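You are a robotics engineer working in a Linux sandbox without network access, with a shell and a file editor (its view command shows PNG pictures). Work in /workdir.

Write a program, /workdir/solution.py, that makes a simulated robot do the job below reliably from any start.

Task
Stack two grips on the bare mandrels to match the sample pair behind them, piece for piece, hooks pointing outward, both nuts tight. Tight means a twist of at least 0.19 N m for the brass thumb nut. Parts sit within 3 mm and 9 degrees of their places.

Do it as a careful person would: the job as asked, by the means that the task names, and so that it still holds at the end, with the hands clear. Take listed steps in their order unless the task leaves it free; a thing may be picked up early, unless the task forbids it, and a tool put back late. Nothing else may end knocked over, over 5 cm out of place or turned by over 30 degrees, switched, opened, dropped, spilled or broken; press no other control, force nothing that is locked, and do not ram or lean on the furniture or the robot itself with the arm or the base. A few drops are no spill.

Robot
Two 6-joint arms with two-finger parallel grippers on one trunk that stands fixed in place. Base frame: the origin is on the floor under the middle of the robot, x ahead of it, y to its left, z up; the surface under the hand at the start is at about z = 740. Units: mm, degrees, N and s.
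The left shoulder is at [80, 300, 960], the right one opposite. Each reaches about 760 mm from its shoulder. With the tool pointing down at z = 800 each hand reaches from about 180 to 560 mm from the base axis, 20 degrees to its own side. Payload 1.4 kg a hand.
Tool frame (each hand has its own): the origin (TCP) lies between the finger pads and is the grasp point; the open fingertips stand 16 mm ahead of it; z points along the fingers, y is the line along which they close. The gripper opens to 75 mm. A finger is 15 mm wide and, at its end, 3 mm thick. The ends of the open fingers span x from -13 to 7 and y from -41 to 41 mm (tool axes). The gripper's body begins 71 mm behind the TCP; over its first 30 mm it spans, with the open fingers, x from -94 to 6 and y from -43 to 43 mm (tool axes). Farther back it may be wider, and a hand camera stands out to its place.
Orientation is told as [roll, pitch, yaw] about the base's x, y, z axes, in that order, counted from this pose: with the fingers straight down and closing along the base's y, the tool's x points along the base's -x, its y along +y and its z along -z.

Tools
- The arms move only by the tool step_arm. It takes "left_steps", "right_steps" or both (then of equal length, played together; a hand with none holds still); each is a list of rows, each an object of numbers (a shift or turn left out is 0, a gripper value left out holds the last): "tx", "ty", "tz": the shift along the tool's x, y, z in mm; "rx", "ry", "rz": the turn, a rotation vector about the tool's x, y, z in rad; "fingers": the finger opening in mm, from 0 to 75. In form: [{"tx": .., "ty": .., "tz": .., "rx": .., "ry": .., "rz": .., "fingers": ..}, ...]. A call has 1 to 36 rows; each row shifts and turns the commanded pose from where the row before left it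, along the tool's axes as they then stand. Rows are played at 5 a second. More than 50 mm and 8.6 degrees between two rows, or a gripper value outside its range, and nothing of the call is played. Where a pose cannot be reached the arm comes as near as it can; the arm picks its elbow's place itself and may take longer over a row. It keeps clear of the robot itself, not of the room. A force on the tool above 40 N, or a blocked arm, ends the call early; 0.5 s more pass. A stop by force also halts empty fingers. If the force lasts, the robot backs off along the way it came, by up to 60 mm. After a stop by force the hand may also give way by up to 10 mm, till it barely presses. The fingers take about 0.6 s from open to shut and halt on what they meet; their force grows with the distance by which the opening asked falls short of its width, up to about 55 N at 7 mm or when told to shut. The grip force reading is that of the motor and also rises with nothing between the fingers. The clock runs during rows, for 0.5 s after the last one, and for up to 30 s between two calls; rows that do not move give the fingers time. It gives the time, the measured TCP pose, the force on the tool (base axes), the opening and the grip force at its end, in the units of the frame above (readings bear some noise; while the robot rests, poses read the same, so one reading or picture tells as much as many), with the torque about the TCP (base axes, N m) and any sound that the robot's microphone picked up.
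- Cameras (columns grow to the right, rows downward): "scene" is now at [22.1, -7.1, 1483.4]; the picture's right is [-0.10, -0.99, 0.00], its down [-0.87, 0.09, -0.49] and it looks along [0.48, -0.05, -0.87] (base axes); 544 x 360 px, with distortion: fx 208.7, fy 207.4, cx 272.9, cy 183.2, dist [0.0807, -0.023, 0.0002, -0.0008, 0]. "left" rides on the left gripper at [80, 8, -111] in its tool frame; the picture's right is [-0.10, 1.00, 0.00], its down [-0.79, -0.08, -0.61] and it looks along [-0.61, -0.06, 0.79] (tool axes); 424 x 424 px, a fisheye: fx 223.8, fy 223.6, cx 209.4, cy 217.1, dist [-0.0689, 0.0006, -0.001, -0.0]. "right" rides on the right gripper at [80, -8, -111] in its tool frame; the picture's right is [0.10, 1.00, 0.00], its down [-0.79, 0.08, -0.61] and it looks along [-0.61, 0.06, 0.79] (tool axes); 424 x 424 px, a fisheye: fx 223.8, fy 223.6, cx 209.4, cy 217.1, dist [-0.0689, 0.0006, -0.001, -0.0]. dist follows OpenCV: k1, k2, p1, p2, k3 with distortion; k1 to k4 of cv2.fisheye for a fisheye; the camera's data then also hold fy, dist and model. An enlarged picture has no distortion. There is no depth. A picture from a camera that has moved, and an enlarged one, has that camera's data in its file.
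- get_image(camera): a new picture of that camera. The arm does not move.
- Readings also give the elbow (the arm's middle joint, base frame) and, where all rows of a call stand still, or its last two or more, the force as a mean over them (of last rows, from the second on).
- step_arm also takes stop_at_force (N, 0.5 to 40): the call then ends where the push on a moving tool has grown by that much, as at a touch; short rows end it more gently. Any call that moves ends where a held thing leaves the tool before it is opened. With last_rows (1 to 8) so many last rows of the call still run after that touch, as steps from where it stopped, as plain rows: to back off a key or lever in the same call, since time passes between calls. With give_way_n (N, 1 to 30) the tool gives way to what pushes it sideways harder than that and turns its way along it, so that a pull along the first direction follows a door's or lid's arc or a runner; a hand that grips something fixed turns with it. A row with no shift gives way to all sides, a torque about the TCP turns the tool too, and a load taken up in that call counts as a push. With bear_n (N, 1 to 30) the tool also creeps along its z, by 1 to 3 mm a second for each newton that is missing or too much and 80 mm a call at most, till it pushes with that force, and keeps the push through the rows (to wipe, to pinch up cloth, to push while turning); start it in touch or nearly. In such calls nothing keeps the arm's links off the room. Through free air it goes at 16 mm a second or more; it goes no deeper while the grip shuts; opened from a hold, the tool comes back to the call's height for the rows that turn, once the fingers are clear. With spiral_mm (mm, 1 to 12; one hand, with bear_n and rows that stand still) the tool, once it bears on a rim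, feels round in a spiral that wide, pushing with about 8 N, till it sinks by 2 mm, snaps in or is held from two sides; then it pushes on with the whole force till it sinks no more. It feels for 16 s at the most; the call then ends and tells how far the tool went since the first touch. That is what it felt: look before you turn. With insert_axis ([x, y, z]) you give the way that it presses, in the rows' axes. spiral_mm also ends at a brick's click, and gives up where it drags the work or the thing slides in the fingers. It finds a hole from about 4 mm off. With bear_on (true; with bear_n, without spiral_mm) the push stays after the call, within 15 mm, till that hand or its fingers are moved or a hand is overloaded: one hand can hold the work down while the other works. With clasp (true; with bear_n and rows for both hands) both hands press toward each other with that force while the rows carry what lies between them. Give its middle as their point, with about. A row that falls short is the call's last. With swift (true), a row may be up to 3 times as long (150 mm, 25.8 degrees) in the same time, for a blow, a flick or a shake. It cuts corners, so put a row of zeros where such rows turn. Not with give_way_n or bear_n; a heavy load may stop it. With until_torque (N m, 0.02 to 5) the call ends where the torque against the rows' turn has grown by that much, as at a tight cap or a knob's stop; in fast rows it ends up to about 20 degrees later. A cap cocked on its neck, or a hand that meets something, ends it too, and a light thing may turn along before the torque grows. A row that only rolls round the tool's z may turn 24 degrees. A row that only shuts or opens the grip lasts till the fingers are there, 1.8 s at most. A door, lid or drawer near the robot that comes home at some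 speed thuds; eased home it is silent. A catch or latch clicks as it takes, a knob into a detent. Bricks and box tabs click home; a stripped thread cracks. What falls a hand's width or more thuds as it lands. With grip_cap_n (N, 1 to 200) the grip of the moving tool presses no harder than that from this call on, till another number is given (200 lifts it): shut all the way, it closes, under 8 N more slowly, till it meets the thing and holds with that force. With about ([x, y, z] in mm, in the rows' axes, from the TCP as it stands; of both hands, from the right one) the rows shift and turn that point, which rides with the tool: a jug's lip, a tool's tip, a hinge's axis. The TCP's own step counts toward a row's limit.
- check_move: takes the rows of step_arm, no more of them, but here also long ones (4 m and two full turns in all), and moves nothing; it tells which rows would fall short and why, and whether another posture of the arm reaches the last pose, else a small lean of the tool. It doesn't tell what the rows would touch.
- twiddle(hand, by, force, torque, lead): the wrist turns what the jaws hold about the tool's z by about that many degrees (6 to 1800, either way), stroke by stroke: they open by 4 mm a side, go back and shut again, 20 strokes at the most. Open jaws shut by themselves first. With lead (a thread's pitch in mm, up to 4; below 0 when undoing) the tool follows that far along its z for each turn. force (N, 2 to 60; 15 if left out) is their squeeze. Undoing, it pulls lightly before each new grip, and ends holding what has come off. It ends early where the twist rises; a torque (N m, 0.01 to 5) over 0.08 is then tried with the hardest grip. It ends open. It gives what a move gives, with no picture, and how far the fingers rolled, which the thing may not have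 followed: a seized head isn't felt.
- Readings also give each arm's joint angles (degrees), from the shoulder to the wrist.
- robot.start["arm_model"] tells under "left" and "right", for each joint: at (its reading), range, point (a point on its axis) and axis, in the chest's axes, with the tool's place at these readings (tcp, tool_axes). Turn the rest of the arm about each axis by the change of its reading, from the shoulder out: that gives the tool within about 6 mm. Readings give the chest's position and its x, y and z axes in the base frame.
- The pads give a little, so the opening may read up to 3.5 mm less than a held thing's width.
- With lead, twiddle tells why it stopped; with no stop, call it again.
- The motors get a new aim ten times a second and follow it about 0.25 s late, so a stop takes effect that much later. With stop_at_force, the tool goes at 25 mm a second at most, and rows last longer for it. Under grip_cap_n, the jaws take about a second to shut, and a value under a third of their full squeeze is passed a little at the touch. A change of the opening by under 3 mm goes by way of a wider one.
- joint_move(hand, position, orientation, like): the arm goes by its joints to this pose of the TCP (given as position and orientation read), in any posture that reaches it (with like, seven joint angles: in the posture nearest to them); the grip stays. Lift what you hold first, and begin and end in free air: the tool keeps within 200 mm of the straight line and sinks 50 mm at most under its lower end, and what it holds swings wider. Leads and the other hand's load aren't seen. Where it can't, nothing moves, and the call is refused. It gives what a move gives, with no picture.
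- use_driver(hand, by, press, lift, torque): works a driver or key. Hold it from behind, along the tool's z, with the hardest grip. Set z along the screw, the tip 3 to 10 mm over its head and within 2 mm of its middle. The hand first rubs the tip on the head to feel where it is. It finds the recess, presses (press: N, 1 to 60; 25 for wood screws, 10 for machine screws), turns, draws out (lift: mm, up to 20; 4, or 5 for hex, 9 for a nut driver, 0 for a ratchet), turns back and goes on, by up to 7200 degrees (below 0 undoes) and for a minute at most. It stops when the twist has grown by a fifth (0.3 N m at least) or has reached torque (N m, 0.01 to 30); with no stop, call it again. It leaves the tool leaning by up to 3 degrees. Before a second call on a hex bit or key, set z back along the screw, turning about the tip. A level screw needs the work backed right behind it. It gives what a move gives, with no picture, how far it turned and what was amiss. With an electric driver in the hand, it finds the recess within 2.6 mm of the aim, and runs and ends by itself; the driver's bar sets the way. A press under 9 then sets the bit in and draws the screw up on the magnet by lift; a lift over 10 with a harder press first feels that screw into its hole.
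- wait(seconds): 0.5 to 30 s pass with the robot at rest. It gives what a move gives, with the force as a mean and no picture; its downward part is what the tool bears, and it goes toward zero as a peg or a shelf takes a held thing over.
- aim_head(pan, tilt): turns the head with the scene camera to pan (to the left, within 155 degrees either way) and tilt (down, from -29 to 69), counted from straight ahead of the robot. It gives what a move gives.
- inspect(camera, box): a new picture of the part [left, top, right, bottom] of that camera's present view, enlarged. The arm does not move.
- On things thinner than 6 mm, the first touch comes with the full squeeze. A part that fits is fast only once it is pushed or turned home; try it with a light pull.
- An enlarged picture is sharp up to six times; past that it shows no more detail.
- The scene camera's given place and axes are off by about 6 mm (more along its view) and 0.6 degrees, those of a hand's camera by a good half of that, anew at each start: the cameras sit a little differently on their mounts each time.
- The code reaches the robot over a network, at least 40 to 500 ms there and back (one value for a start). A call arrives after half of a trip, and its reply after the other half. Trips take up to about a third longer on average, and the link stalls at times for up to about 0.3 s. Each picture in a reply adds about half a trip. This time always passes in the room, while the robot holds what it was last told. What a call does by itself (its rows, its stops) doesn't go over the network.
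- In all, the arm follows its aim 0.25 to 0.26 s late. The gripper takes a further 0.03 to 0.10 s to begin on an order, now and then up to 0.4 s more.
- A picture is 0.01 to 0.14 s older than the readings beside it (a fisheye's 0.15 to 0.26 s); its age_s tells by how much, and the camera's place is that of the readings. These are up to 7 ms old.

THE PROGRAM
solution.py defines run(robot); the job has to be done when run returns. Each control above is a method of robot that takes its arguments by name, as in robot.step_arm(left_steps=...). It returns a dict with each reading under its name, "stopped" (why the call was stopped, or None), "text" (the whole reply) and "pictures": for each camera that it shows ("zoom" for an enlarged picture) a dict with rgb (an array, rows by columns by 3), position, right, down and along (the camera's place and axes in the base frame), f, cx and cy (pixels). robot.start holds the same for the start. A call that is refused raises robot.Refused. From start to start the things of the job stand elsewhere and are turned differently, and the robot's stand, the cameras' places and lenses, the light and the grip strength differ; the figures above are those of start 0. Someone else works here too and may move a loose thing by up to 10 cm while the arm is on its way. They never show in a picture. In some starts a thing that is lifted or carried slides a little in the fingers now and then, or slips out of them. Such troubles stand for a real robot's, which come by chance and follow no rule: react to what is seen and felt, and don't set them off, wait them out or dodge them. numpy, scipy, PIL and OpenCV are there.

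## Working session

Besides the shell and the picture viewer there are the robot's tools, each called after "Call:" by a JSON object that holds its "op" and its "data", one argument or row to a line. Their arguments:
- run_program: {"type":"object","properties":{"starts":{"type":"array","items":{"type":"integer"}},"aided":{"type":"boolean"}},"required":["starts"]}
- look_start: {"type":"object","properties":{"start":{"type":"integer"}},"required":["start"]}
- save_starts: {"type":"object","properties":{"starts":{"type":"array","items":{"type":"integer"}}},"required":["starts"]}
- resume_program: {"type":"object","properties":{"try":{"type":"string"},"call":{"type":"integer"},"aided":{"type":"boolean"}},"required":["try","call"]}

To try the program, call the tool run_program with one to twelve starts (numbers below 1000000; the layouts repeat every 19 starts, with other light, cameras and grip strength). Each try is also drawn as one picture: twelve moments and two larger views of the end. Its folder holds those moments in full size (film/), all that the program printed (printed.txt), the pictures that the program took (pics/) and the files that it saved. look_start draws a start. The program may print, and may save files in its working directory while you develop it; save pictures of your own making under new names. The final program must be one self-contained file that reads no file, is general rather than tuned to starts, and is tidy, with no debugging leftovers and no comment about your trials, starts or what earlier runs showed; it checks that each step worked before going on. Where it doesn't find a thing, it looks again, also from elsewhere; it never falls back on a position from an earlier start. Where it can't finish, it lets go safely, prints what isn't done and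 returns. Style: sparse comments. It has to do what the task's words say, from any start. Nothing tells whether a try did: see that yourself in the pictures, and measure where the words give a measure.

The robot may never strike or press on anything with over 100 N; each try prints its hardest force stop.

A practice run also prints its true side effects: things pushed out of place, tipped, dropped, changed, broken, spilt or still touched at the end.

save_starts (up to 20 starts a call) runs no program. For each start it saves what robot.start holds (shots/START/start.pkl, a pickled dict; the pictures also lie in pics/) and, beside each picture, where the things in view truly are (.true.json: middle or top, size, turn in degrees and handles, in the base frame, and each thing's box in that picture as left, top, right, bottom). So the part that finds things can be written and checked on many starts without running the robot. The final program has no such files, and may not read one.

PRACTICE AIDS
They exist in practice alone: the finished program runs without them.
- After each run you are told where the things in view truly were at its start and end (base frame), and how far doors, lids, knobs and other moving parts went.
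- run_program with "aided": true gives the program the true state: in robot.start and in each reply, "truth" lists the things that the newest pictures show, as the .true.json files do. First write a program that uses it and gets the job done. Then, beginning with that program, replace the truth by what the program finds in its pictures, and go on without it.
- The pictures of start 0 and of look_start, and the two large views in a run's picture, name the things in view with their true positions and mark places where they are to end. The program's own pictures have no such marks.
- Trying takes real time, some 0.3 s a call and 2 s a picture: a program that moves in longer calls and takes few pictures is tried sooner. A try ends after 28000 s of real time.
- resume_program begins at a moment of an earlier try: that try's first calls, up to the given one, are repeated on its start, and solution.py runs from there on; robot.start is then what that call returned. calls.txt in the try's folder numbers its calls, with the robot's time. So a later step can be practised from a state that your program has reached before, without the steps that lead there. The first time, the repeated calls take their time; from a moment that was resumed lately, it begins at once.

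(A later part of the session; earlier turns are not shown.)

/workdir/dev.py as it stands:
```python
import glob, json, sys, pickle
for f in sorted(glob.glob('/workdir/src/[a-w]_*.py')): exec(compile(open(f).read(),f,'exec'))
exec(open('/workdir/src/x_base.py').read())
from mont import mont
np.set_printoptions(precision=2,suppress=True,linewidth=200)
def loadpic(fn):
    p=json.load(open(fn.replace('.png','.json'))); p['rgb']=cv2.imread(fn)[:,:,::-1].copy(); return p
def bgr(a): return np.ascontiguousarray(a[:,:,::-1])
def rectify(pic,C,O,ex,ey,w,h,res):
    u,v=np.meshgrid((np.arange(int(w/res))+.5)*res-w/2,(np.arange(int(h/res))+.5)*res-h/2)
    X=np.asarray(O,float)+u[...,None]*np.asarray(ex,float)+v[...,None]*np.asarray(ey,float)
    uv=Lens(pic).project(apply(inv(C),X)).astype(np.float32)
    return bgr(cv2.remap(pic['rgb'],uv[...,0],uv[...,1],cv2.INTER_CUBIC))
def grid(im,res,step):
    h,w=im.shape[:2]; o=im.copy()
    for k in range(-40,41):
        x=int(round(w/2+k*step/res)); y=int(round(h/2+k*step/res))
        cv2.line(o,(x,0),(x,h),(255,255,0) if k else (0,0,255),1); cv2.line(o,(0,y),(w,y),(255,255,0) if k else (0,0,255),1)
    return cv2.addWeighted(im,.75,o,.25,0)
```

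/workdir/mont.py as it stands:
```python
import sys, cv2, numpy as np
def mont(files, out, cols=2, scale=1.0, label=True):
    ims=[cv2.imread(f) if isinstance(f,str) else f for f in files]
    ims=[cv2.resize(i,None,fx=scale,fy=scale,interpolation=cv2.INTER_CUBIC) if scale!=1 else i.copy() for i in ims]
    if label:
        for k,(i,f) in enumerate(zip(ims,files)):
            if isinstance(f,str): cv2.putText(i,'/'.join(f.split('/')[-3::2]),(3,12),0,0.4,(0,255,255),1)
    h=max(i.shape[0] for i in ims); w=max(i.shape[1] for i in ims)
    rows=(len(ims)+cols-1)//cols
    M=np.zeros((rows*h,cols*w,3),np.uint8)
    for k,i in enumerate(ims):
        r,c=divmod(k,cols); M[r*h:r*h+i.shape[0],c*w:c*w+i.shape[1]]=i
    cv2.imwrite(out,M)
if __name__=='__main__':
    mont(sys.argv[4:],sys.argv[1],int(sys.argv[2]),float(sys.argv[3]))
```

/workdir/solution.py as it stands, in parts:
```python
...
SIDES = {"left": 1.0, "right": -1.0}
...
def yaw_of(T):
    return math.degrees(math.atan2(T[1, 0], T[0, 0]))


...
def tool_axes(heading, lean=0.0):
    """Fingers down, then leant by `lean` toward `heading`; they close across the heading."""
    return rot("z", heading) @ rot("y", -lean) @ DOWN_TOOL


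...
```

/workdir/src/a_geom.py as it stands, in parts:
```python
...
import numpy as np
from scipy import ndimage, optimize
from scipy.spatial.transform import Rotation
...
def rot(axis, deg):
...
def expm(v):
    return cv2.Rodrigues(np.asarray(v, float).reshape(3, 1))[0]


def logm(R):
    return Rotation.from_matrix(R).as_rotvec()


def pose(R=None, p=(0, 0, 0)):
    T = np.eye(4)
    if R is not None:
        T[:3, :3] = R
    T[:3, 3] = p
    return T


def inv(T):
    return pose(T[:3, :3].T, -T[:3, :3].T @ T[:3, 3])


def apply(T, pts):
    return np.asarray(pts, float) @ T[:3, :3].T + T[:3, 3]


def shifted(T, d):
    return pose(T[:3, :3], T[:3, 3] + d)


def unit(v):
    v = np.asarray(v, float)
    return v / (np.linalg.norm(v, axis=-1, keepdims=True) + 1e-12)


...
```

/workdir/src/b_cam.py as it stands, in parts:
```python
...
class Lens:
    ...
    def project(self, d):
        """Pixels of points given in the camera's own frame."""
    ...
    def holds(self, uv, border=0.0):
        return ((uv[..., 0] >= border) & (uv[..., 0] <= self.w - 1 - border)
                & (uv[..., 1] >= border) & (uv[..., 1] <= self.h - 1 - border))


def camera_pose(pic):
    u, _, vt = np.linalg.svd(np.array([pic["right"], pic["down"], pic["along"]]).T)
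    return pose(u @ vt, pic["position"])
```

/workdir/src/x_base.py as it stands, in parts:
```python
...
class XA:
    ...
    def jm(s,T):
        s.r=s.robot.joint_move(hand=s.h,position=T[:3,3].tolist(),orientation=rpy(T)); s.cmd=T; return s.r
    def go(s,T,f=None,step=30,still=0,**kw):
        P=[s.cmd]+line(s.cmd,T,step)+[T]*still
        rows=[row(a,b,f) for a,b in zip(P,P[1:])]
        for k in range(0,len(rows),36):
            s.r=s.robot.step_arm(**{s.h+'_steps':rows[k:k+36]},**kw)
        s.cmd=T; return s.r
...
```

View /workdir/v/a.png

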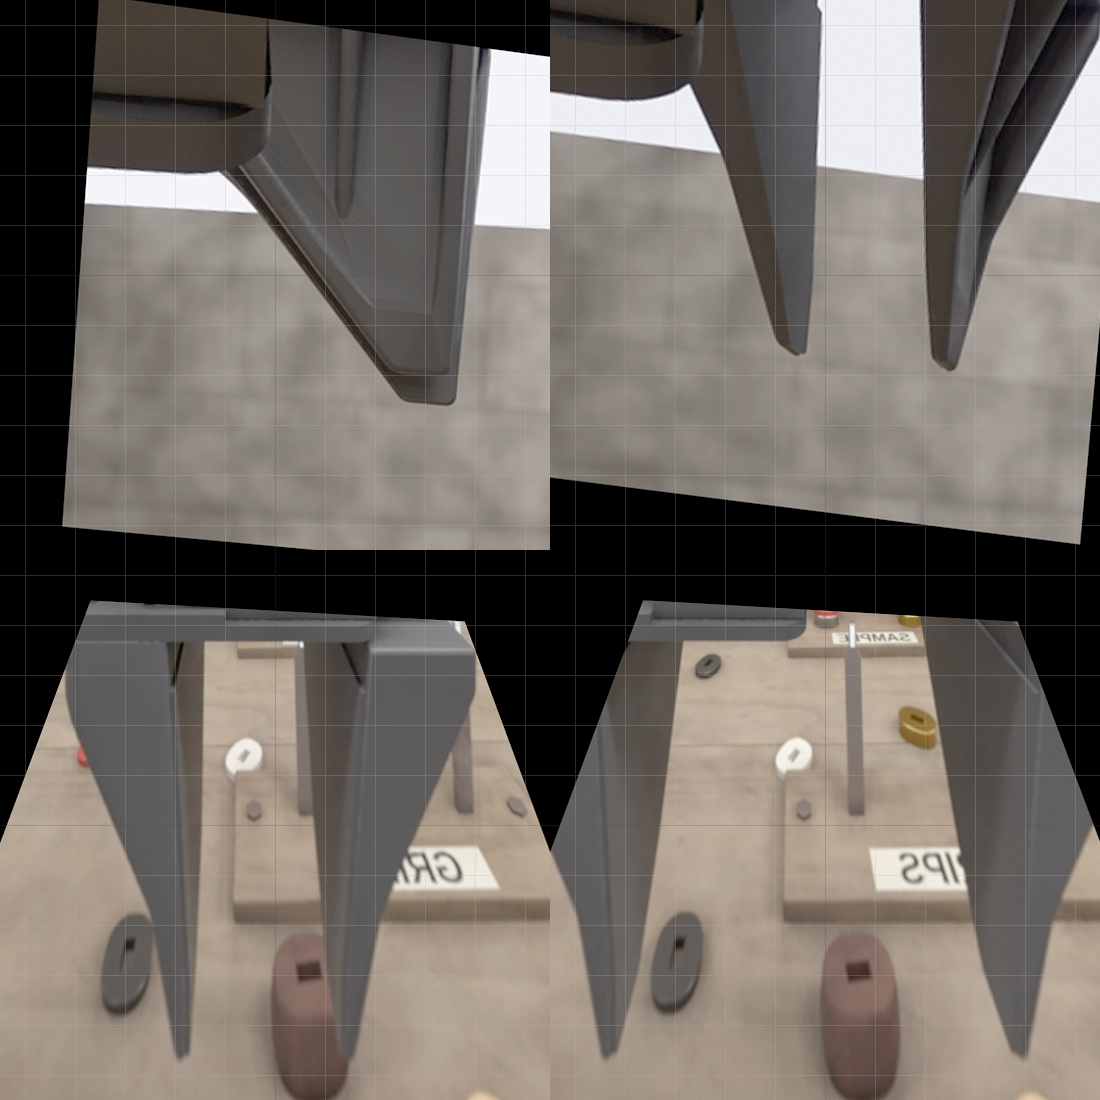

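```bash
cd /workdir; cat > src/c_shape.py <<'EOF'


# ------------------------------------------------------------------ shapes

def oval(z, back, front, half, power=2.35, n=40):
    u = (np.arange(n) + 0.5) * 2 * np.pi / n
    x, y = (np.sign(v) * np.abs(v) ** (2 / power) for v in (np.cos(u), np.sin(u)))
    return np.c_[(front + back) / 2 + x * (front - back) / 2, y * half, np.full(n, float(z))]


def oblong(z, a, b):
    return np.array([[a, b, z], [-a, b, z], [-a, -b, z], [a, -b, z]], float)


def along_edges(A, B, gap):
    """Points about `gap` apart on the segments A-B, their directions and their shares of length."""
    if not len(A):
        return np.zeros((0, 3)), np.zeros((0, 3)), np.zeros(0)
    length = np.linalg.norm(B - A, axis=1)
    n = np.maximum(1, np.round(length / gap)).astype(int)
    i = np.repeat(np.arange(len(A)), n)
    t = (np.arange(n.sum()) - np.repeat(np.cumsum(n) - n, n) + 0.5) / n[i]
    return A[i] + (B - A)[i] * t[:, None], unit(B - A)[i], length[i] / n[i] / gap


def hull_planes(points):
    planes = spatial.ConvexHull(np.reshape(points, (-1, 3))).equations
    return np.unique(planes.round(3), axis=0)


def hidden_by(planes, P, eye, grow=0.0):
    """Whether a convex body, grown by `grow`, lies between the points and the eye."""
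    at = P @ planes[:, :3].T + planes[:, 3] - grow
    slope = (eye - P) @ planes[:, :3].T
    t = -at / np.where(np.abs(slope) < 1e-9, 1e-9, slope)
    enter = np.maximum(np.where(slope < 0, t, 0.0).max(1), 0.0)
    return enter < np.minimum(np.where(slope >= 0, t, 1.0).min(1), 1.0)


class Solid:
    """A body lofted through rings of points, with sharp rims and flat markings on its ends."""

    def __init__(self, rings, marks=(), rims=True, gap=2.0, cuts=(), floor=True):
        self.V = V = np.array(rings, float)
        self.next = np.roll(V, -1, 1)
        self.normal = np.cross(self.next[:-1] - V[1:], self.next[1:] - V[:-1])
        self.middle = (V[:-1] + V[1:] + self.next[:-1] + self.next[1:]) / 4
        self.marks, self.rims, self.gap, self.floor = marks, rims, gap, floor
        bounds = [0, *cuts, len(V) - 1]
        self.pieces = [V[a:b + 1].reshape(-1, 3) for a, b in zip(bounds, bounds[1:])]
        self.hulls = [hull_planes(p) for p in self.pieces]
        self.points = V.reshape(-1, 3)

    def hides(self, P, eye, grow=0.0):
        return np.any([hidden_by(h, P, eye, grow) for h in self.hulls], axis=0)

    def edges(self, eye):
        V = self.V
        side = np.einsum("kjd,kjd->kj", self.normal, eye - self.middle) > 0
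        below, above = eye[2] < V[0, 0, 2], eye[2] > V[-1, 0, 2]
        n = V.shape[1]
        facing = np.vstack([np.full(n, below), side, np.full(n, above)])
        level = facing[:-1] != facing[1:]
        if self.rims:
            level[0] |= below
            level[-1] |= above
        level[0] &= self.floor
        upright = side != np.roll(side, 1, 1)
        A, B = [V[level], V[:-1][upright]], [self.next[level], V[1:][upright]]
        P, D, W = along_edges(np.vstack(A), np.vstack(B), self.gap)
        if len(self.hulls) > 1:
            keep = ~self.hides(P, eye, -0.8)
            P, D, W = P[keep], D[keep], W[keep]
        for mark in self.marks:
            if above if mark[0, 2] > V[0, 0, 2] else below:
                p, d, w = along_edges(mark, np.roll(mark, -1, 0), self.gap / 2)
                P, D, W = np.vstack([P, p]), np.vstack([D, d]), np.r_[W, w]
        return P, D, W


class Outline:
    """A flat polygon, seen from above."""

    def __init__(self, corners, gap=3.0):
        self.found = along_edges(corners, np.roll(corners, -1, 0), gap)
        self.points = corners

    def edges(self, eye):
        return self.found

    def hides(self, P, eye, grow=0.0):
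        return np.zeros(len(P), bool)


class Group:
    """Placed bodies that hide each other; `screens` only hide."""

    def __init__(self, members, screens=(), grow=1.0):
        self.members, self.screens, self.grow = list(members), list(screens), grow
        self.points = np.vstack([apply(T, b.points) for b, T in self.members])

    def hides(self, P, eye, grow=0.0):
        return np.any([b.hides(apply(inv(T), P), apply(inv(T), eye), grow) for b, T in self.members], axis=0)

    def edges(self, eye):
        parts = []
        for k, (body, T) in enumerate(self.members):
            P, D, W = body.edges(apply(inv(T), eye))
            parts.append((apply(T, P), D @ T[:3, :3].T, W, np.full(len(P), k)))
        P, D, W, owner = (np.concatenate(a) for a in zip(*parts))
        keep = np.ones(len(P), bool)
        for k, (body, T) in enumerate(self.members + self.screens):
            ask = keep & (owner != k)
            grow = -0.3 if k < len(self.members) else self.grow
            keep[ask] = ~body.hides(apply(inv(T), P[ask]), apply(inv(T), eye), grow)
        return P[keep], D[keep], W[keep]


def slotted(levels, **options):
    height = levels[-1][0]
    return Solid([oval(*level) for level in levels], [oblong(0, 6.5, 3.5), oblong(height, 6.5, 3.5)], **options)


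def barrel(height, swell):
    t = np.linspace(0, 1, 7 if swell else 2)
    return slotted([(height * a, -18 - g, 18 + g, 14 + g) for a, g in zip(t, swell * np.sin(np.pi * t))])


def disc(z, radius, n=24):
    return oval(z, -radius, radius, radius, 2.0, n)


# A part's origin is the middle of its slot on the underside; x runs along the slot, toward the hook.
SHAPES = {
    "ring": barrel(8, 0),
    "ferrule": barrel(16, 0),
    "short block": barrel(28, 1),
    "long block": barrel(40, 2),
    "pommel": slotted([(0, -18, 18, 14), (6, -18, 19, 14), (12, -18, 24, 14.5), (18, -18, 36, 15), (24, -18, 43, 15),
                       (29, -17.5, 40, 14.5), (32, -16, 30, 13)], rims=False, cuts=(2,)),
    "nut": Solid([disc(0, 12.2, 40), disc(12, 12.2, 40)], [disc(0, 3.0, 16), disc(12, 3.0, 16)]),
}
EOF
sed -i 's/from scipy import ndimage, optimize/from scipy import ndimage, optimize, spatial/' src/a_geom.py
cat > src/d_fit.py <<'EOF'


# ----------------------------------------------------- fitting shapes to edges

EDGE = 0.045    # slope of relative brightness per pixel that counts as half an edge


class View:
    """A picture and the pose of its camera in the frame in which things are fitted."""

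    def __init__(self, pic, C=None):
        self.lens = Lens(pic)
        self.C = camera_pose(pic) if C is None else C
        self.rgb = pic["rgb"].astype(np.float32)
        self.smooth = cv2.GaussianBlur(self.rgb, (0, 0), 0.8)
        self.maps = {}

    def pixels(self, P):
        return self.lens.project(apply(inv(self.C), P))

    def on_plane(self, uv, z):
        uv = np.asarray(uv, float)
        ray = np.stack([(uv[..., 0] - self.lens.cx) / self.lens.fx, (uv[..., 1] - self.lens.cy) / self.lens.fy,
                        np.ones(uv.shape[:-1])], -1) @ self.C[:3, :3].T
        return self.C[:3, 3] + ray * ((z - self.C[2, 3]) / ray[..., 2:])

    def scale(self, p):
        """Pixels per mm at a point."""
        return self.lens.fx / max(apply(inv(self.C), p)[2], 1.0)

    def sample(self, uv, image=None):
        m = np.asarray(uv, np.float32).reshape(len(uv), -1, 2)
        out = cv2.remap(self.smooth if image is None else image, m[..., 0], m[..., 1], cv2.INTER_LINEAR,
                        borderMode=cv2.BORDER_REPLICATE)
        return out.reshape(*np.shape(uv)[:-1], -1)

    def outline(self, body, T, border=3.0):
        """The body's edge points, their pixels, normals in the picture and weights."""
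        P, D, W = body.edges(apply(inv(T), self.C[:3, 3]))
        X = inv(self.C) @ T
        d = apply(X, P)
        uv = self.lens.project(d)
        tangent = self.lens.project(apply(X, P + 0.1 * D)) - uv
        length = np.linalg.norm(tangent, axis=1)
        W = W * np.minimum(1.0, length * np.linalg.norm(d, axis=1) / (0.1 * self.lens.fx))
        keep = self.lens.holds(uv, border) & (d[:, 2] > 5)
        return P[keep], uv[keep], unit(tangent[keep][:, ::-1] * [1, -1]), W[keep]

    def edge_maps(self, step):
        """Edge strength for twelve directions, on a grid of `step` pixels."""
        if step not in self.maps:
            img = cv2.GaussianBlur(self.rgb, (0, 0), max(0.7, 0.5 * step))
            level = cv2.blur(img.mean(2), (2 * step + 3,) * 2) + 25.0
            gx, gy = (cv2.Sobel(img, cv2.CV_32F, *o, scale=0.125 * step ** 0.6) for o in ((1, 0), (0, 1)))
            xx, xy, yy = (((a * b).mean(2) / level ** 2)[::step, ::step] for a, b in ((gx, gx), (gx, gy), (gy, gy)))
            maps = []
            for a in np.arange(12) * np.pi / 12:
                c, s = math.cos(a), math.sin(a)
                across = np.maximum(c * c * xx + 2 * c * s * xy + s * s * yy, 0)
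                r = np.sqrt(across) * (across / (xx + yy + 1e-9)) ** 3
                maps.append(cv2.GaussianBlur((r / (r + EDGE)).astype(np.float32), (0, 0), 0.7))
            self.maps[step] = np.array(maps)
        return self.maps[step]

    def slide(self, body, T, reach, step):
        """Edge support of the outline for every shift of it by up to `reach` pixels."""
        maps = self.edge_maps(step)
        _, uv, normal, W = self.outline(body, T, -reach)
        n = int(reach / step) + 1
        total = np.zeros((2 * n + 1, 2 * n + 1), np.float32)
        bins = np.round(np.arctan2(normal[:, 1], normal[:, 0]) / (np.pi / 12)).astype(int) % 12
        for (u, v), k, w in zip(np.round(uv / step).astype(int), bins, W.astype(np.float32)):
            patch = maps[k, max(v - n, 0):max(v + n + 1, 0), max(u - n, 0):max(u + n + 1, 0)]
            top, left = max(n - v, 0), max(n - u, 0)
            total[top:top + patch.shape[0], left:left + patch.shape[1]] += w * patch
        return total / (W.sum() + 1e-6), n

    def edge_offsets(self, uv, normal, width):
        """Offset along each normal of the likeliest edge, and that edge's strength."""
        n = int(2.5 * width) + 3
        s = np.arange(-n, n + 1.0)
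        side = normal[:, ::-1] * [1, -1]
        grid = uv[:, None, None] + s[:, None, None] * normal[:, None, None] \
            + np.array([-2.0, 0.0, 2.0])[:, None] * side[:, None, None]
        colour = self.sample(grid).mean(2)
        slope = np.sqrt(((colour[:, 2:] - colour[:, :-2]) ** 2).mean(2)) / 2
        level = ndimage.uniform_filter1d(colour.mean(2), 7, axis=1)[:, 2:-2] + 25.0
        mid = slope[:, 1:-1]
        strength = mid / level / (mid / level + EDGE)
        peak = (mid >= slope[:, :-2]) & (mid > slope[:, 2:])
        merit = peak * strength ** 1.5 * np.exp(-0.5 * (s[2:-2] / width) ** 2)
        i, k = np.arange(len(uv)), merit.argmax(1)
        a, b, c = slope[i, k], slope[i, k + 1], slope[i, k + 2]
        fine = np.clip(0.5 * (a - c) / np.minimum(a - 2 * b + c, -1e-6), -0.5, 0.5)
        return s[2:-2][k] + fine, strength[i, k] * peak[i, k]


def moved(T, x):
    """T after a shift x[:3] (mm) and a turn x[3:] (degrees) in its own axes."""
    return T @ pose(expm(np.radians(x[3:])), x[:3])


def offset(A, B):
    D = inv(A) @ B
    return np.r_[D[:3, 3], np.degrees(logm(D[:3, :3]))]


class Fit:
    def __init__(self, T, score, info):
        self.T, self.score, self.info = T, score, info


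def refine(views, body, T, sigma, widths=(5, 3, 2, 1.3, 1), anchor=None):
    """Pull a body's pose onto the pictures' edges; `sigma` says how far it may stray from `anchor`."""
    anchor = T if anchor is None else anchor
    prior = np.diag(1.0 / np.asarray(sigma, float) ** 2)
    score, info = 0.0, np.zeros((6, 6))
    for width in widths:
        rows = []
        for view in views:
            P, uv, normal, W = view.outline(body, T)
            if len(P) < 4:
                continue
            gap, strength = view.edge_offsets(uv, normal, width)
            J = np.stack([((view.pixels(apply(moved(T, 0.01 * e), P)) - uv) * normal).sum(1) / 0.01
                          for e in np.eye(6)], 1)
            rows.append((J, gap, strength, W))
        if not rows:
            return Fit(T, 0.0, info)
        J, gap, strength, W = (np.concatenate(a) for a in zip(*rows))
        x, away = np.zeros(6), offset(anchor, T)
        for tolerance in (width, 0.7 * width, 0.5 * width + 0.1):
            miss = gap - J @ x
            w = W * strength ** 2 / (1 + (miss / tolerance) ** 2) ** 2 / (0.5 + 0.5 * width) ** 2
            info = J.T @ (J * w[:, None])
            x = np.linalg.solve(info + prior, J.T @ (w * gap) - prior @ away)
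        T = moved(T, x)
        score = (W * strength * np.exp(-0.5 * ((gap - J @ x) / 0.9) ** 2)).sum() / W.sum()
    return Fit(T, score, info)


def search(view, body, poses, reach, step, keep=3, on_level=False):
    """The best few of the given poses, each shifted across the picture by up to `reach` pixels."""
    found = []
    for T in poses:
        total, n = view.slide(body, T, reach, step)
        peaks = np.argwhere(total >= cv2.dilate(total, np.ones((5, 5), np.uint8)))
        for v, u in peaks[np.argsort(-total[tuple(peaks.T)])[:2]]:
            found.append((total[v, u], T, step * np.array([u - n, v - n], float)))
    found.sort(key=lambda f: -f[0])
    out = []
    for _, T, shift in found[:keep]:
        p = apply(T, body.points.mean(0))
        ray = unit(p - view.C[:3, 3])
        axes = np.eye(3)[:2] if on_level else np.linalg.svd(ray[None])[2][1:]
        J = (view.pixels(p + axes) - view.pixels(p)).T
        out.append(shifted(T, np.linalg.solve(J, shift) @ axes))
    return out
EOF
cat >> dev.py <<'EOF'
def draw(view,items,scale=1,gamma=1):
    im=bgr((255*(view.rgb/255)**gamma).astype(np.uint8)); im=cv2.resize(im,None,fx=scale,fy=scale,interpolation=cv2.INTER_CUBIC)
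    for it in items:
        col=it[2] if len(it)>2 else (0,255,0)
        for u in view.outline(it[0],it[1])[1]:
            x,y=np.round((u+.5)*scale-.5).astype(int); im[y:y+1+(scale>1),x:x+1+(scale>1)]=col
    return im
def shape_of(name):
    return 'nut' if 'nut' in name else 'pommel' if 'pommel' in name else 'ferrule' if 'ferrule' in name else 'long block' if 'dark grip' in name else 'short block' if 'pale grip' in name else 'ring'
def true_pose(t,hook=12.5):
    T=pose(rot('z',t['yaw']),t['centre'])
    return T@pose(None,[-hook if 'pommel' in t['name'] else 0,0,-t['size'][2]/2])
EOF
cat > k5.py <<'EOF'
exec(open('dev.py').read())
import time
log=pickle.load(open('runs/007_start0/log.pkl','rb'))
truth=pickle.load(open('runs/005_start0/log.pkl','rb'))[0]['truth']
ims=[]
for e in log:
    t=[t for t in truth if np.allclose(t['centre'],e.get('X',0))]
    if not t: continue
    t=t[0]; v=View(e['pic']); b=SHAPES[shape_of(t['name'])]; T0=true_pose(t); t0=time.time()
    c=search(v,b,[T0@pose(rot('z',a)) for a in ((0,180) if 'pommel' in t['name'] else (0,))],70,4)
    f=max((refine([v],b,T,[10,10,10,5,5,5],widths=(8,6,4,3,2,1.3,1,1),anchor=T) for T in c),key=lambda f:f.score)
    print(t['name'],'%.2f'%f.score,f.T[:3,3]-T0[:3,3],np.degrees(logm(f.T[:3,:3]@T0[:3,:3].T)),np.sqrt(np.diag(np.linalg.inv(f.info+1e-4*np.eye(6)))),'%.2fs'%(time.time()-t0))
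    ims.append(draw(v,[(b,f.T)],gamma=.7))
mont(ims,'v/a.png',4)
EOF
python3 k5.py
```

```text
red resin ring 0.54 [-4.21 -0.12 -0.97] [ 1.03 -1.07  0.86] [0.19 0.12 0.42 0.95 1.69 0.75] 0.08s
red resin ring 0.52 [-2.76 -0.6  -2.49] [0.73 1.68 2.  ] [0.25 0.54 0.47 0.52 0.69 1.29] 0.25s
brass thumb nut 0.38 [-4.48 -4.58 -5.91] [-0.94 -2.6   0.02] [ 0.81  0.39  0.83  2.08  4.06 52.92] 0.09s
brass thumb nut 0.30 [-7.2  -1.97 -1.36] [ 0.34  3.23 -0.05] [ 1.63  1.01  0.73  1.01  0.89 69.56] 0.08s
black horn ring 0.54 [-4.45 -1.67  1.62] [2.1  1.55 0.46] [0.36 0.46 0.66 3.69 2.85 0.91] 0.09s
black horn ring 0.60 [-1.38 -1.3  -3.13] [0.38 0.66 0.35] [0.7  0.34 0.34 0.61 0.33 1.18] 0.11s
dark grip block 0.49 [-6.16  2.11  0.29] [1.55 2.15 1.03] [0.18 0.18 0.35 0.2  0.28 0.55] 0.09s
dark grip block 0.60 [-5.26  2.6  -2.24] [0.9  1.99 1.02] [0.1  0.23 0.09 0.26 0.21 1.18] 0.10s
steel ferrule 0.51 [ 4.02  6.31 -2.72] [ 0.53 -2.12 -1.91] [0.16 0.12 0.48 0.48 0.54 0.75] 0.07s
steel ferrule 0.50 [3.65 4.85 9.22] [ 0.6  -2.81 -0.72] [0.65 0.47 0.33 0.41 0.34 1.19] 0.07s
pale grip block 0.50 [ 7.07 -0.21  1.21] [ 0.92 -2.37 -1.07] [0.25 0.23 0.36 0.37 0.39 0.69] 0.10s
pale grip block 0.41 [ 5.52 -0.87 10.53] [ 0.62 -3.37 -0.2 ] [0.42 0.31 0.22 0.39 0.34 1.25] 0.08s
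pale hooked pommel 0.44 [5.46 7.31 4.64] [ 1.01 -4.11 -0.27] [0.16 0.27 0.35 0.45 0.32 0.46] 0.12s
pale hooked pommel 0.32 [ 3.91  5.7  10.12] [ 1.07 -2.57  0.58] [0.26 0.57 0.37 0.77 0.55 0.95] 0.15s
dark hooked pommel 0.48 [ 0.34 -8.93 -0.79] [-1.86 -2.33  0.11] [0.17 0.26 0.61 0.33 0.4  0.4 ] 0.12s
dark hooked pommel 0.48 [ -2.52 -11.24   8.96] [-1.12 -2.3  -3.72] [0.22 0.5  0.21 0.6  0.49 1.42] 0.14s
```

View /workdir/v/a.png

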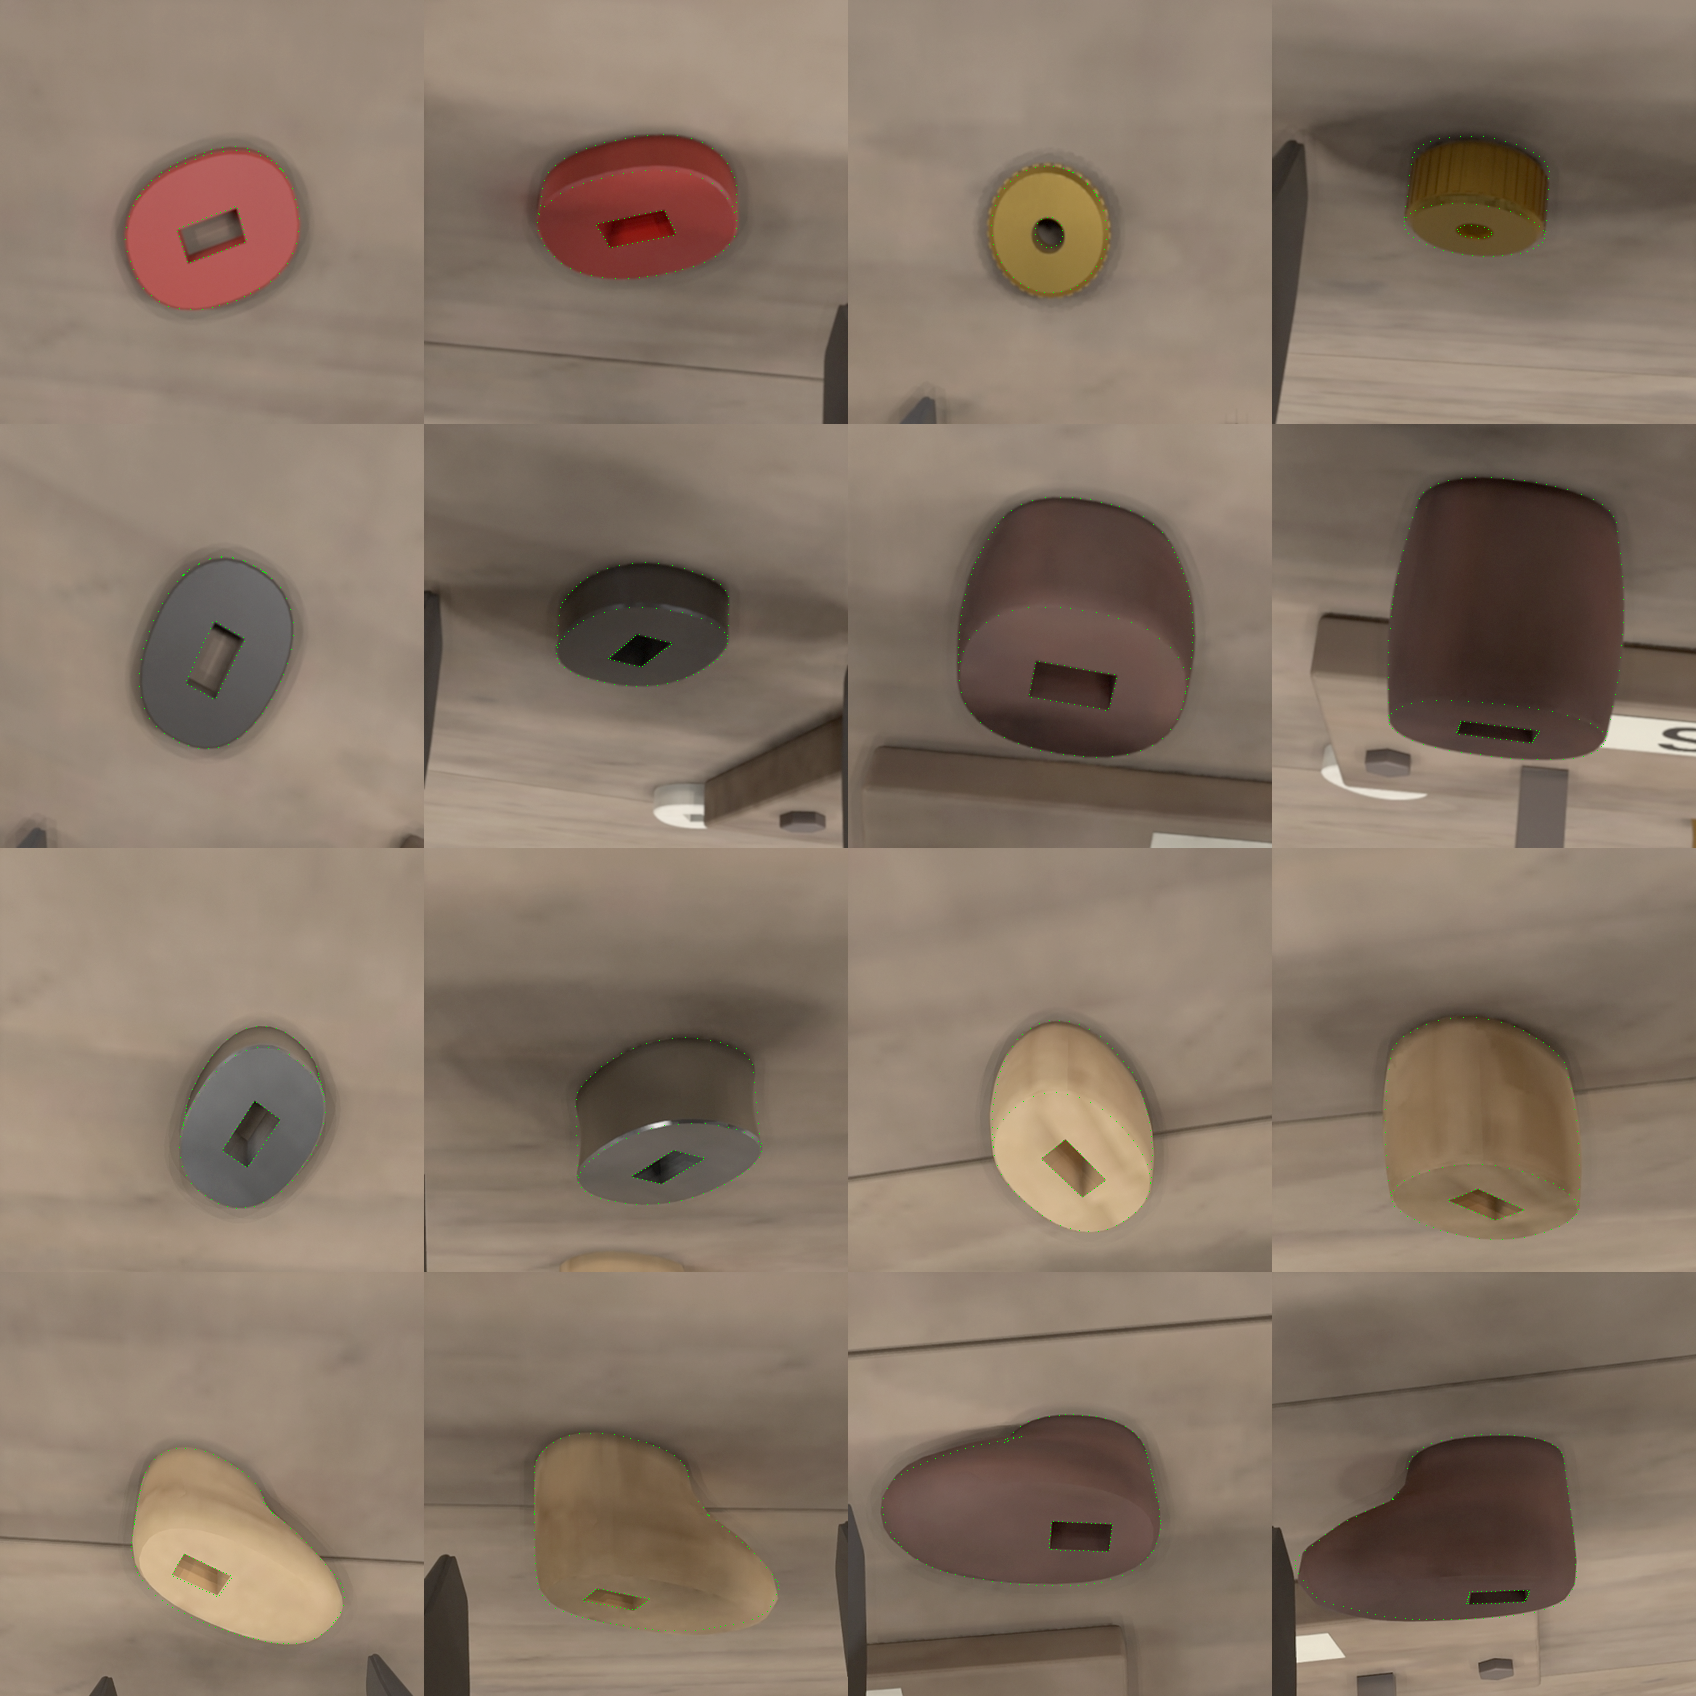

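```bash
cd /workdir; cat > src/e_scene.py <<'EOF'


# ------------------------------------------------------------------ the bench

TABLE_Z = 740.0
PLATE_H = 15.0
MANDREL_Y = 60.0
TIP_Z, THREAD_Z = 144.0, 126.0
LABEL_X = -35.5

# A plate's origin is midway between its mandrels on its top; x points away from the robot.
LABEL = Outline(oblong(0, 11, 55) + [LABEL_X, 0, 0])
PLATE = Solid([oblong(z, 42.5, 115) + [-9.5, 0, 0] for z in (-PLATE_H, 0)], gap=12.0)
BAR = Solid([oblong(0, 3, 6), oblong(THREAD_Z - 10, 3, 6), oblong(THREAD_Z, 2.2, 2.2)], rims=False, gap=3.0)
THREAD = Solid([disc(THREAD_Z, 3), disc(TIP_Z - 1, 3), disc(TIP_Z, 2)], rims=False, gap=1.0, floor=False)
BOLT = Solid([disc(z, 6.5, 6) for z in (0, 4)], gap=3.0)


def at(x=0.0, y=0.0, z=0.0, yaw=0.0):
    return pose(rot("z", yaw), (x, y, z))


def fixture_members():
    members = [(LABEL, at()), (PLATE, at())]
    for s in (1, -1):
        members += [(BAR, at(y=s * MANDREL_Y)), (THREAD, at(y=s * MANDREL_Y)), (BOLT, at(y=s * 100, yaw=30))]
    return members


def plan_view(view, z, xs, ys):
    X = np.stack([*np.meshgrid(xs, ys, indexing="ij"), np.full((len(xs), len(ys)), z)], -1)
    uv = view.pixels(X)
    return view.sample(uv, view.rgb), view.lens.holds(uv)


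def find_labels(view):
    """Rough poses of the two labelled plates, the nearer one first, from a whole scene picture."""
    res = 3.0
    xs, ys = np.arange(250, 950, res), np.arange(-700, 700, res)
    plan, seen = plan_view(view, TABLE_Z + PLATE_H, xs, ys)
    pale = np.log(plan[..., 1:].mean(2) + 10).astype(np.float32)
    u, v = np.meshgrid(np.arange(-12, 13) * res, np.arange(-26, 27) * res, indexing="ij")
    yaws, maps = np.arange(-30, 31, 5), []
    for yaw in yaws:
        a, b = (np.stack([u, v], -1) @ rot("z", yaw)[:2, :2]).transpose(2, 0, 1)

        def mean(mask):
            return cv2.filter2D(pale, -1, (mask / mask.sum()).astype(np.float32))

        inner = [mean((np.abs(a) < 9) & (np.abs(b - c) < 17)) for c in (-36, 0, 36)]
        outer = [mean((np.abs(a - c) < 5) & (np.abs(b) < 50)) for c in (-21, 21)]
        outer += [mean((np.abs(a) < 9) & (np.abs(b - c) < 6)) for c in (-67, 67)]
        maps.append(np.mean(inner, 0) + np.min(inner, 0) - 2 * np.max(outer, 0))
    best = np.max(maps, 0) * cv2.erode(seen.astype(np.uint8), np.ones((25, 53), np.uint8))
    peaks = np.argwhere((best >= cv2.dilate(best, np.ones((25, 25), np.uint8))) & (best > 0.12))
    found = [(best[i, j], at(xs[i], ys[j], TABLE_Z + PLATE_H, yaws[np.argmax([m[i, j] for m in maps])])
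              @ at(x=-LABEL_X)) for i, j in peaks]
    pairs = [(min(a[0], b[0]), a[1], b[1]) for a in found for b in found
             if 120 < (inv(a[1]) @ b[1])[0, 3] < 420 and abs((inv(a[1]) @ b[1])[1, 3]) < 150]
    return max(pairs, key=lambda p: p[0])[1:] if pairs else None
EOF
cat > src/x_survey.py <<'EOF'
def run(robot):
    log={'pics':[],'fing':[]}
    AR={h:XA(robot,h) for h in SIDES}
    for h,s in SIDES.items():
        A=AR[h]
        A.jm(pose(tool_axes(-s*20,10),(330,s*240,1000)))
        for f in (75,20):
            A.go(A.cmd,f=f,still=2)
            r=robot.inspect(camera=h,box=[134,140,284,290]); log['fing'].append(dict(h=h,r=A.r,pic=r['pictures']['zoom']))
        a=s*100
        A.jm(pose(tool_axes(a,10),(60+320*math.cos(math.radians(a)),s*300+320*math.sin(math.radians(a)),980)))
    robot.aim_head(pan=0,tilt=58)
    r=robot.get_image(camera='scene'); p=r['pictures']['scene']; log['scene']=p; log['truth']=r.get('truth')
    v=View(p); F,S=find_labels(v); log['F']=F; log['S']=S
    def zoom(X,f):
        c=v.pixels(np.array(X,float)); w=272*v.lens.fx/f; hh=179*v.lens.fx/f
        c=np.clip(c,[w,hh],[544-w,360-hh])
        r=robot.inspect(camera='scene',box=[int(c[0]-w),int(c[1]-hh),int(c[0]+w),int(c[1]+hh)])
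        log['pics'].append(r['pictures']['zoom'])
    zoom(apply(F,[-10,0,60]),1300); zoom(apply(S,[-10,0,65]),1500)
    for x in (375,650):
        for y in (-390,0,390): zoom([x,F[1,3]+y,750],900)
    pickle.dump(log,open('log.pkl','wb'))
EOF
cat > k6.py <<'EOF'
exec(open('dev.py').read())
for s in list(range(19))+['runs/004_start1/pics/004_scene.png','runs/004_start5/pics/005_scene.png']:
    p=pickle.load(open('shots/%d/start.pkl'%s,'rb'))['pictures']['scene'] if isinstance(s,int) else loadpic(s)
    r=find_labels(View(p))
    print(s,None if r is None else [(T[:2,3],round(yaw_of(T))) for T in r])
EOF
python3 k6.py; cat src/[a-w]_*.py src/x_base.py src/x_survey.py > solution.py
```

```text
0 [(array([501.5, -10. ]), 0), (array([755.96,   5.16]), 10)]
1 [(array([444.5, 302. ]), 0), (array([692.96, 304.84]), -10)]
2 [(array([498.36,   1.91]), -5), (array([743.96,  14.16]), 10)]
3 [(array([492.5,  44. ]), 0), (array([740.96,  59.16]), 10)]
4 [(array([483.5,  62. ]), 0), (array([734.96,  68.16]), 10)]
5 [(array([492.5, -25. ]), 0), (array([746.96,   5.16]), 10)]
6 [(array([492.5, -40. ]), 0), (array([743.96, -33.84]), 10)]
7 [(array([498.5, 101. ]), 0), (array([749.29, 101.19]), 15)]
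8 [(array([498.36,  -4.09]), -5), (array([746.96,   8.16]), 10)]
9 [(array([495.5, -49. ]), 0), (array([740.96, -55.16]), -10)]
10 [(array([513.36,  31.91]), -5), (array([764.96,  47.16]), 10)]
11 [(array([504.5,  -7. ]), 0), (array([758.96,   5.16]), 10)]
12 [(array([498.5,  -1. ]), 0), (array([749.96,  14.16]), 10)]
13 [(array([450.17, 305.  ]), -25), (array([758.96,  14.16]), 10)]
14 [(array([501.5,  59. ]), 0), (array([758.96,  68.16]), 10)]
15 [(array([498.5, -49. ]), 0), (array([749.96, -36.84]), 10)]
16 [(array([504.36,  82.91]), -5), (array([758.96,  98.16]), 10)]
17 [(array([483.36,  28.91]), -5), (array([680.29, 110.19]), 15)]
18 [(array([509.96, -43.16]), -10), (array([761.96, -46.16]), -10)]
runs/004_start1/pics/004_scene.png [(array([441.5, 308. ]), 0), (array([695.96, 317.16]), 10)]
runs/004_start5/pics/005_scene.png [(array([492.5,  -7. ]), 0), (array([746.96,   2.16]), 10)]
```

```bash
cd /workdir; python3 - <<'EOF'
s=open('src/e_scene.py').read()
s=s.replace("outer = [mean((np.abs(a - c) < 5) & (np.abs(b) < 50)) for c in (-21, 21)]","outer = [mean((np.abs(a - c) < 4) & (np.abs(b) < w)) for c, w in ((-19, 50), (19, 30))]")
open('src/e_scene.py','w').write(s)
EOF
python3 k6.py | cut -c1-100 | head -8; cat src/[a-w]_*.py src/x_base.py src/x_survey.py > solution.py
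```

```text
0 [(array([501.5, -10. ]), 0), (array([752.96, -22.16]), -10)]
1 [(array([444.5, 302. ]), 0), (array([693.36, 311.09]), 5)]
2 [(array([498.36,   1.91]), -5), (array([743.96,  17.16]), 10)]
3 [(array([492.5,  44. ]), 0), (array([740.96,  62.16]), 10)]
4 [(array([483.5,  62. ]), 0), (array([734.96,  77.16]), 10)]
5 [(array([492.5, -25. ]), 0), (array([746.96,   2.16]), 10)]
6 [(array([492.5, -40. ]), 0), (array([743.96, -30.84]), 10)]
7 [(array([498.5, 101. ]), 0), (array([751.36,  59.14]), 20)]
```

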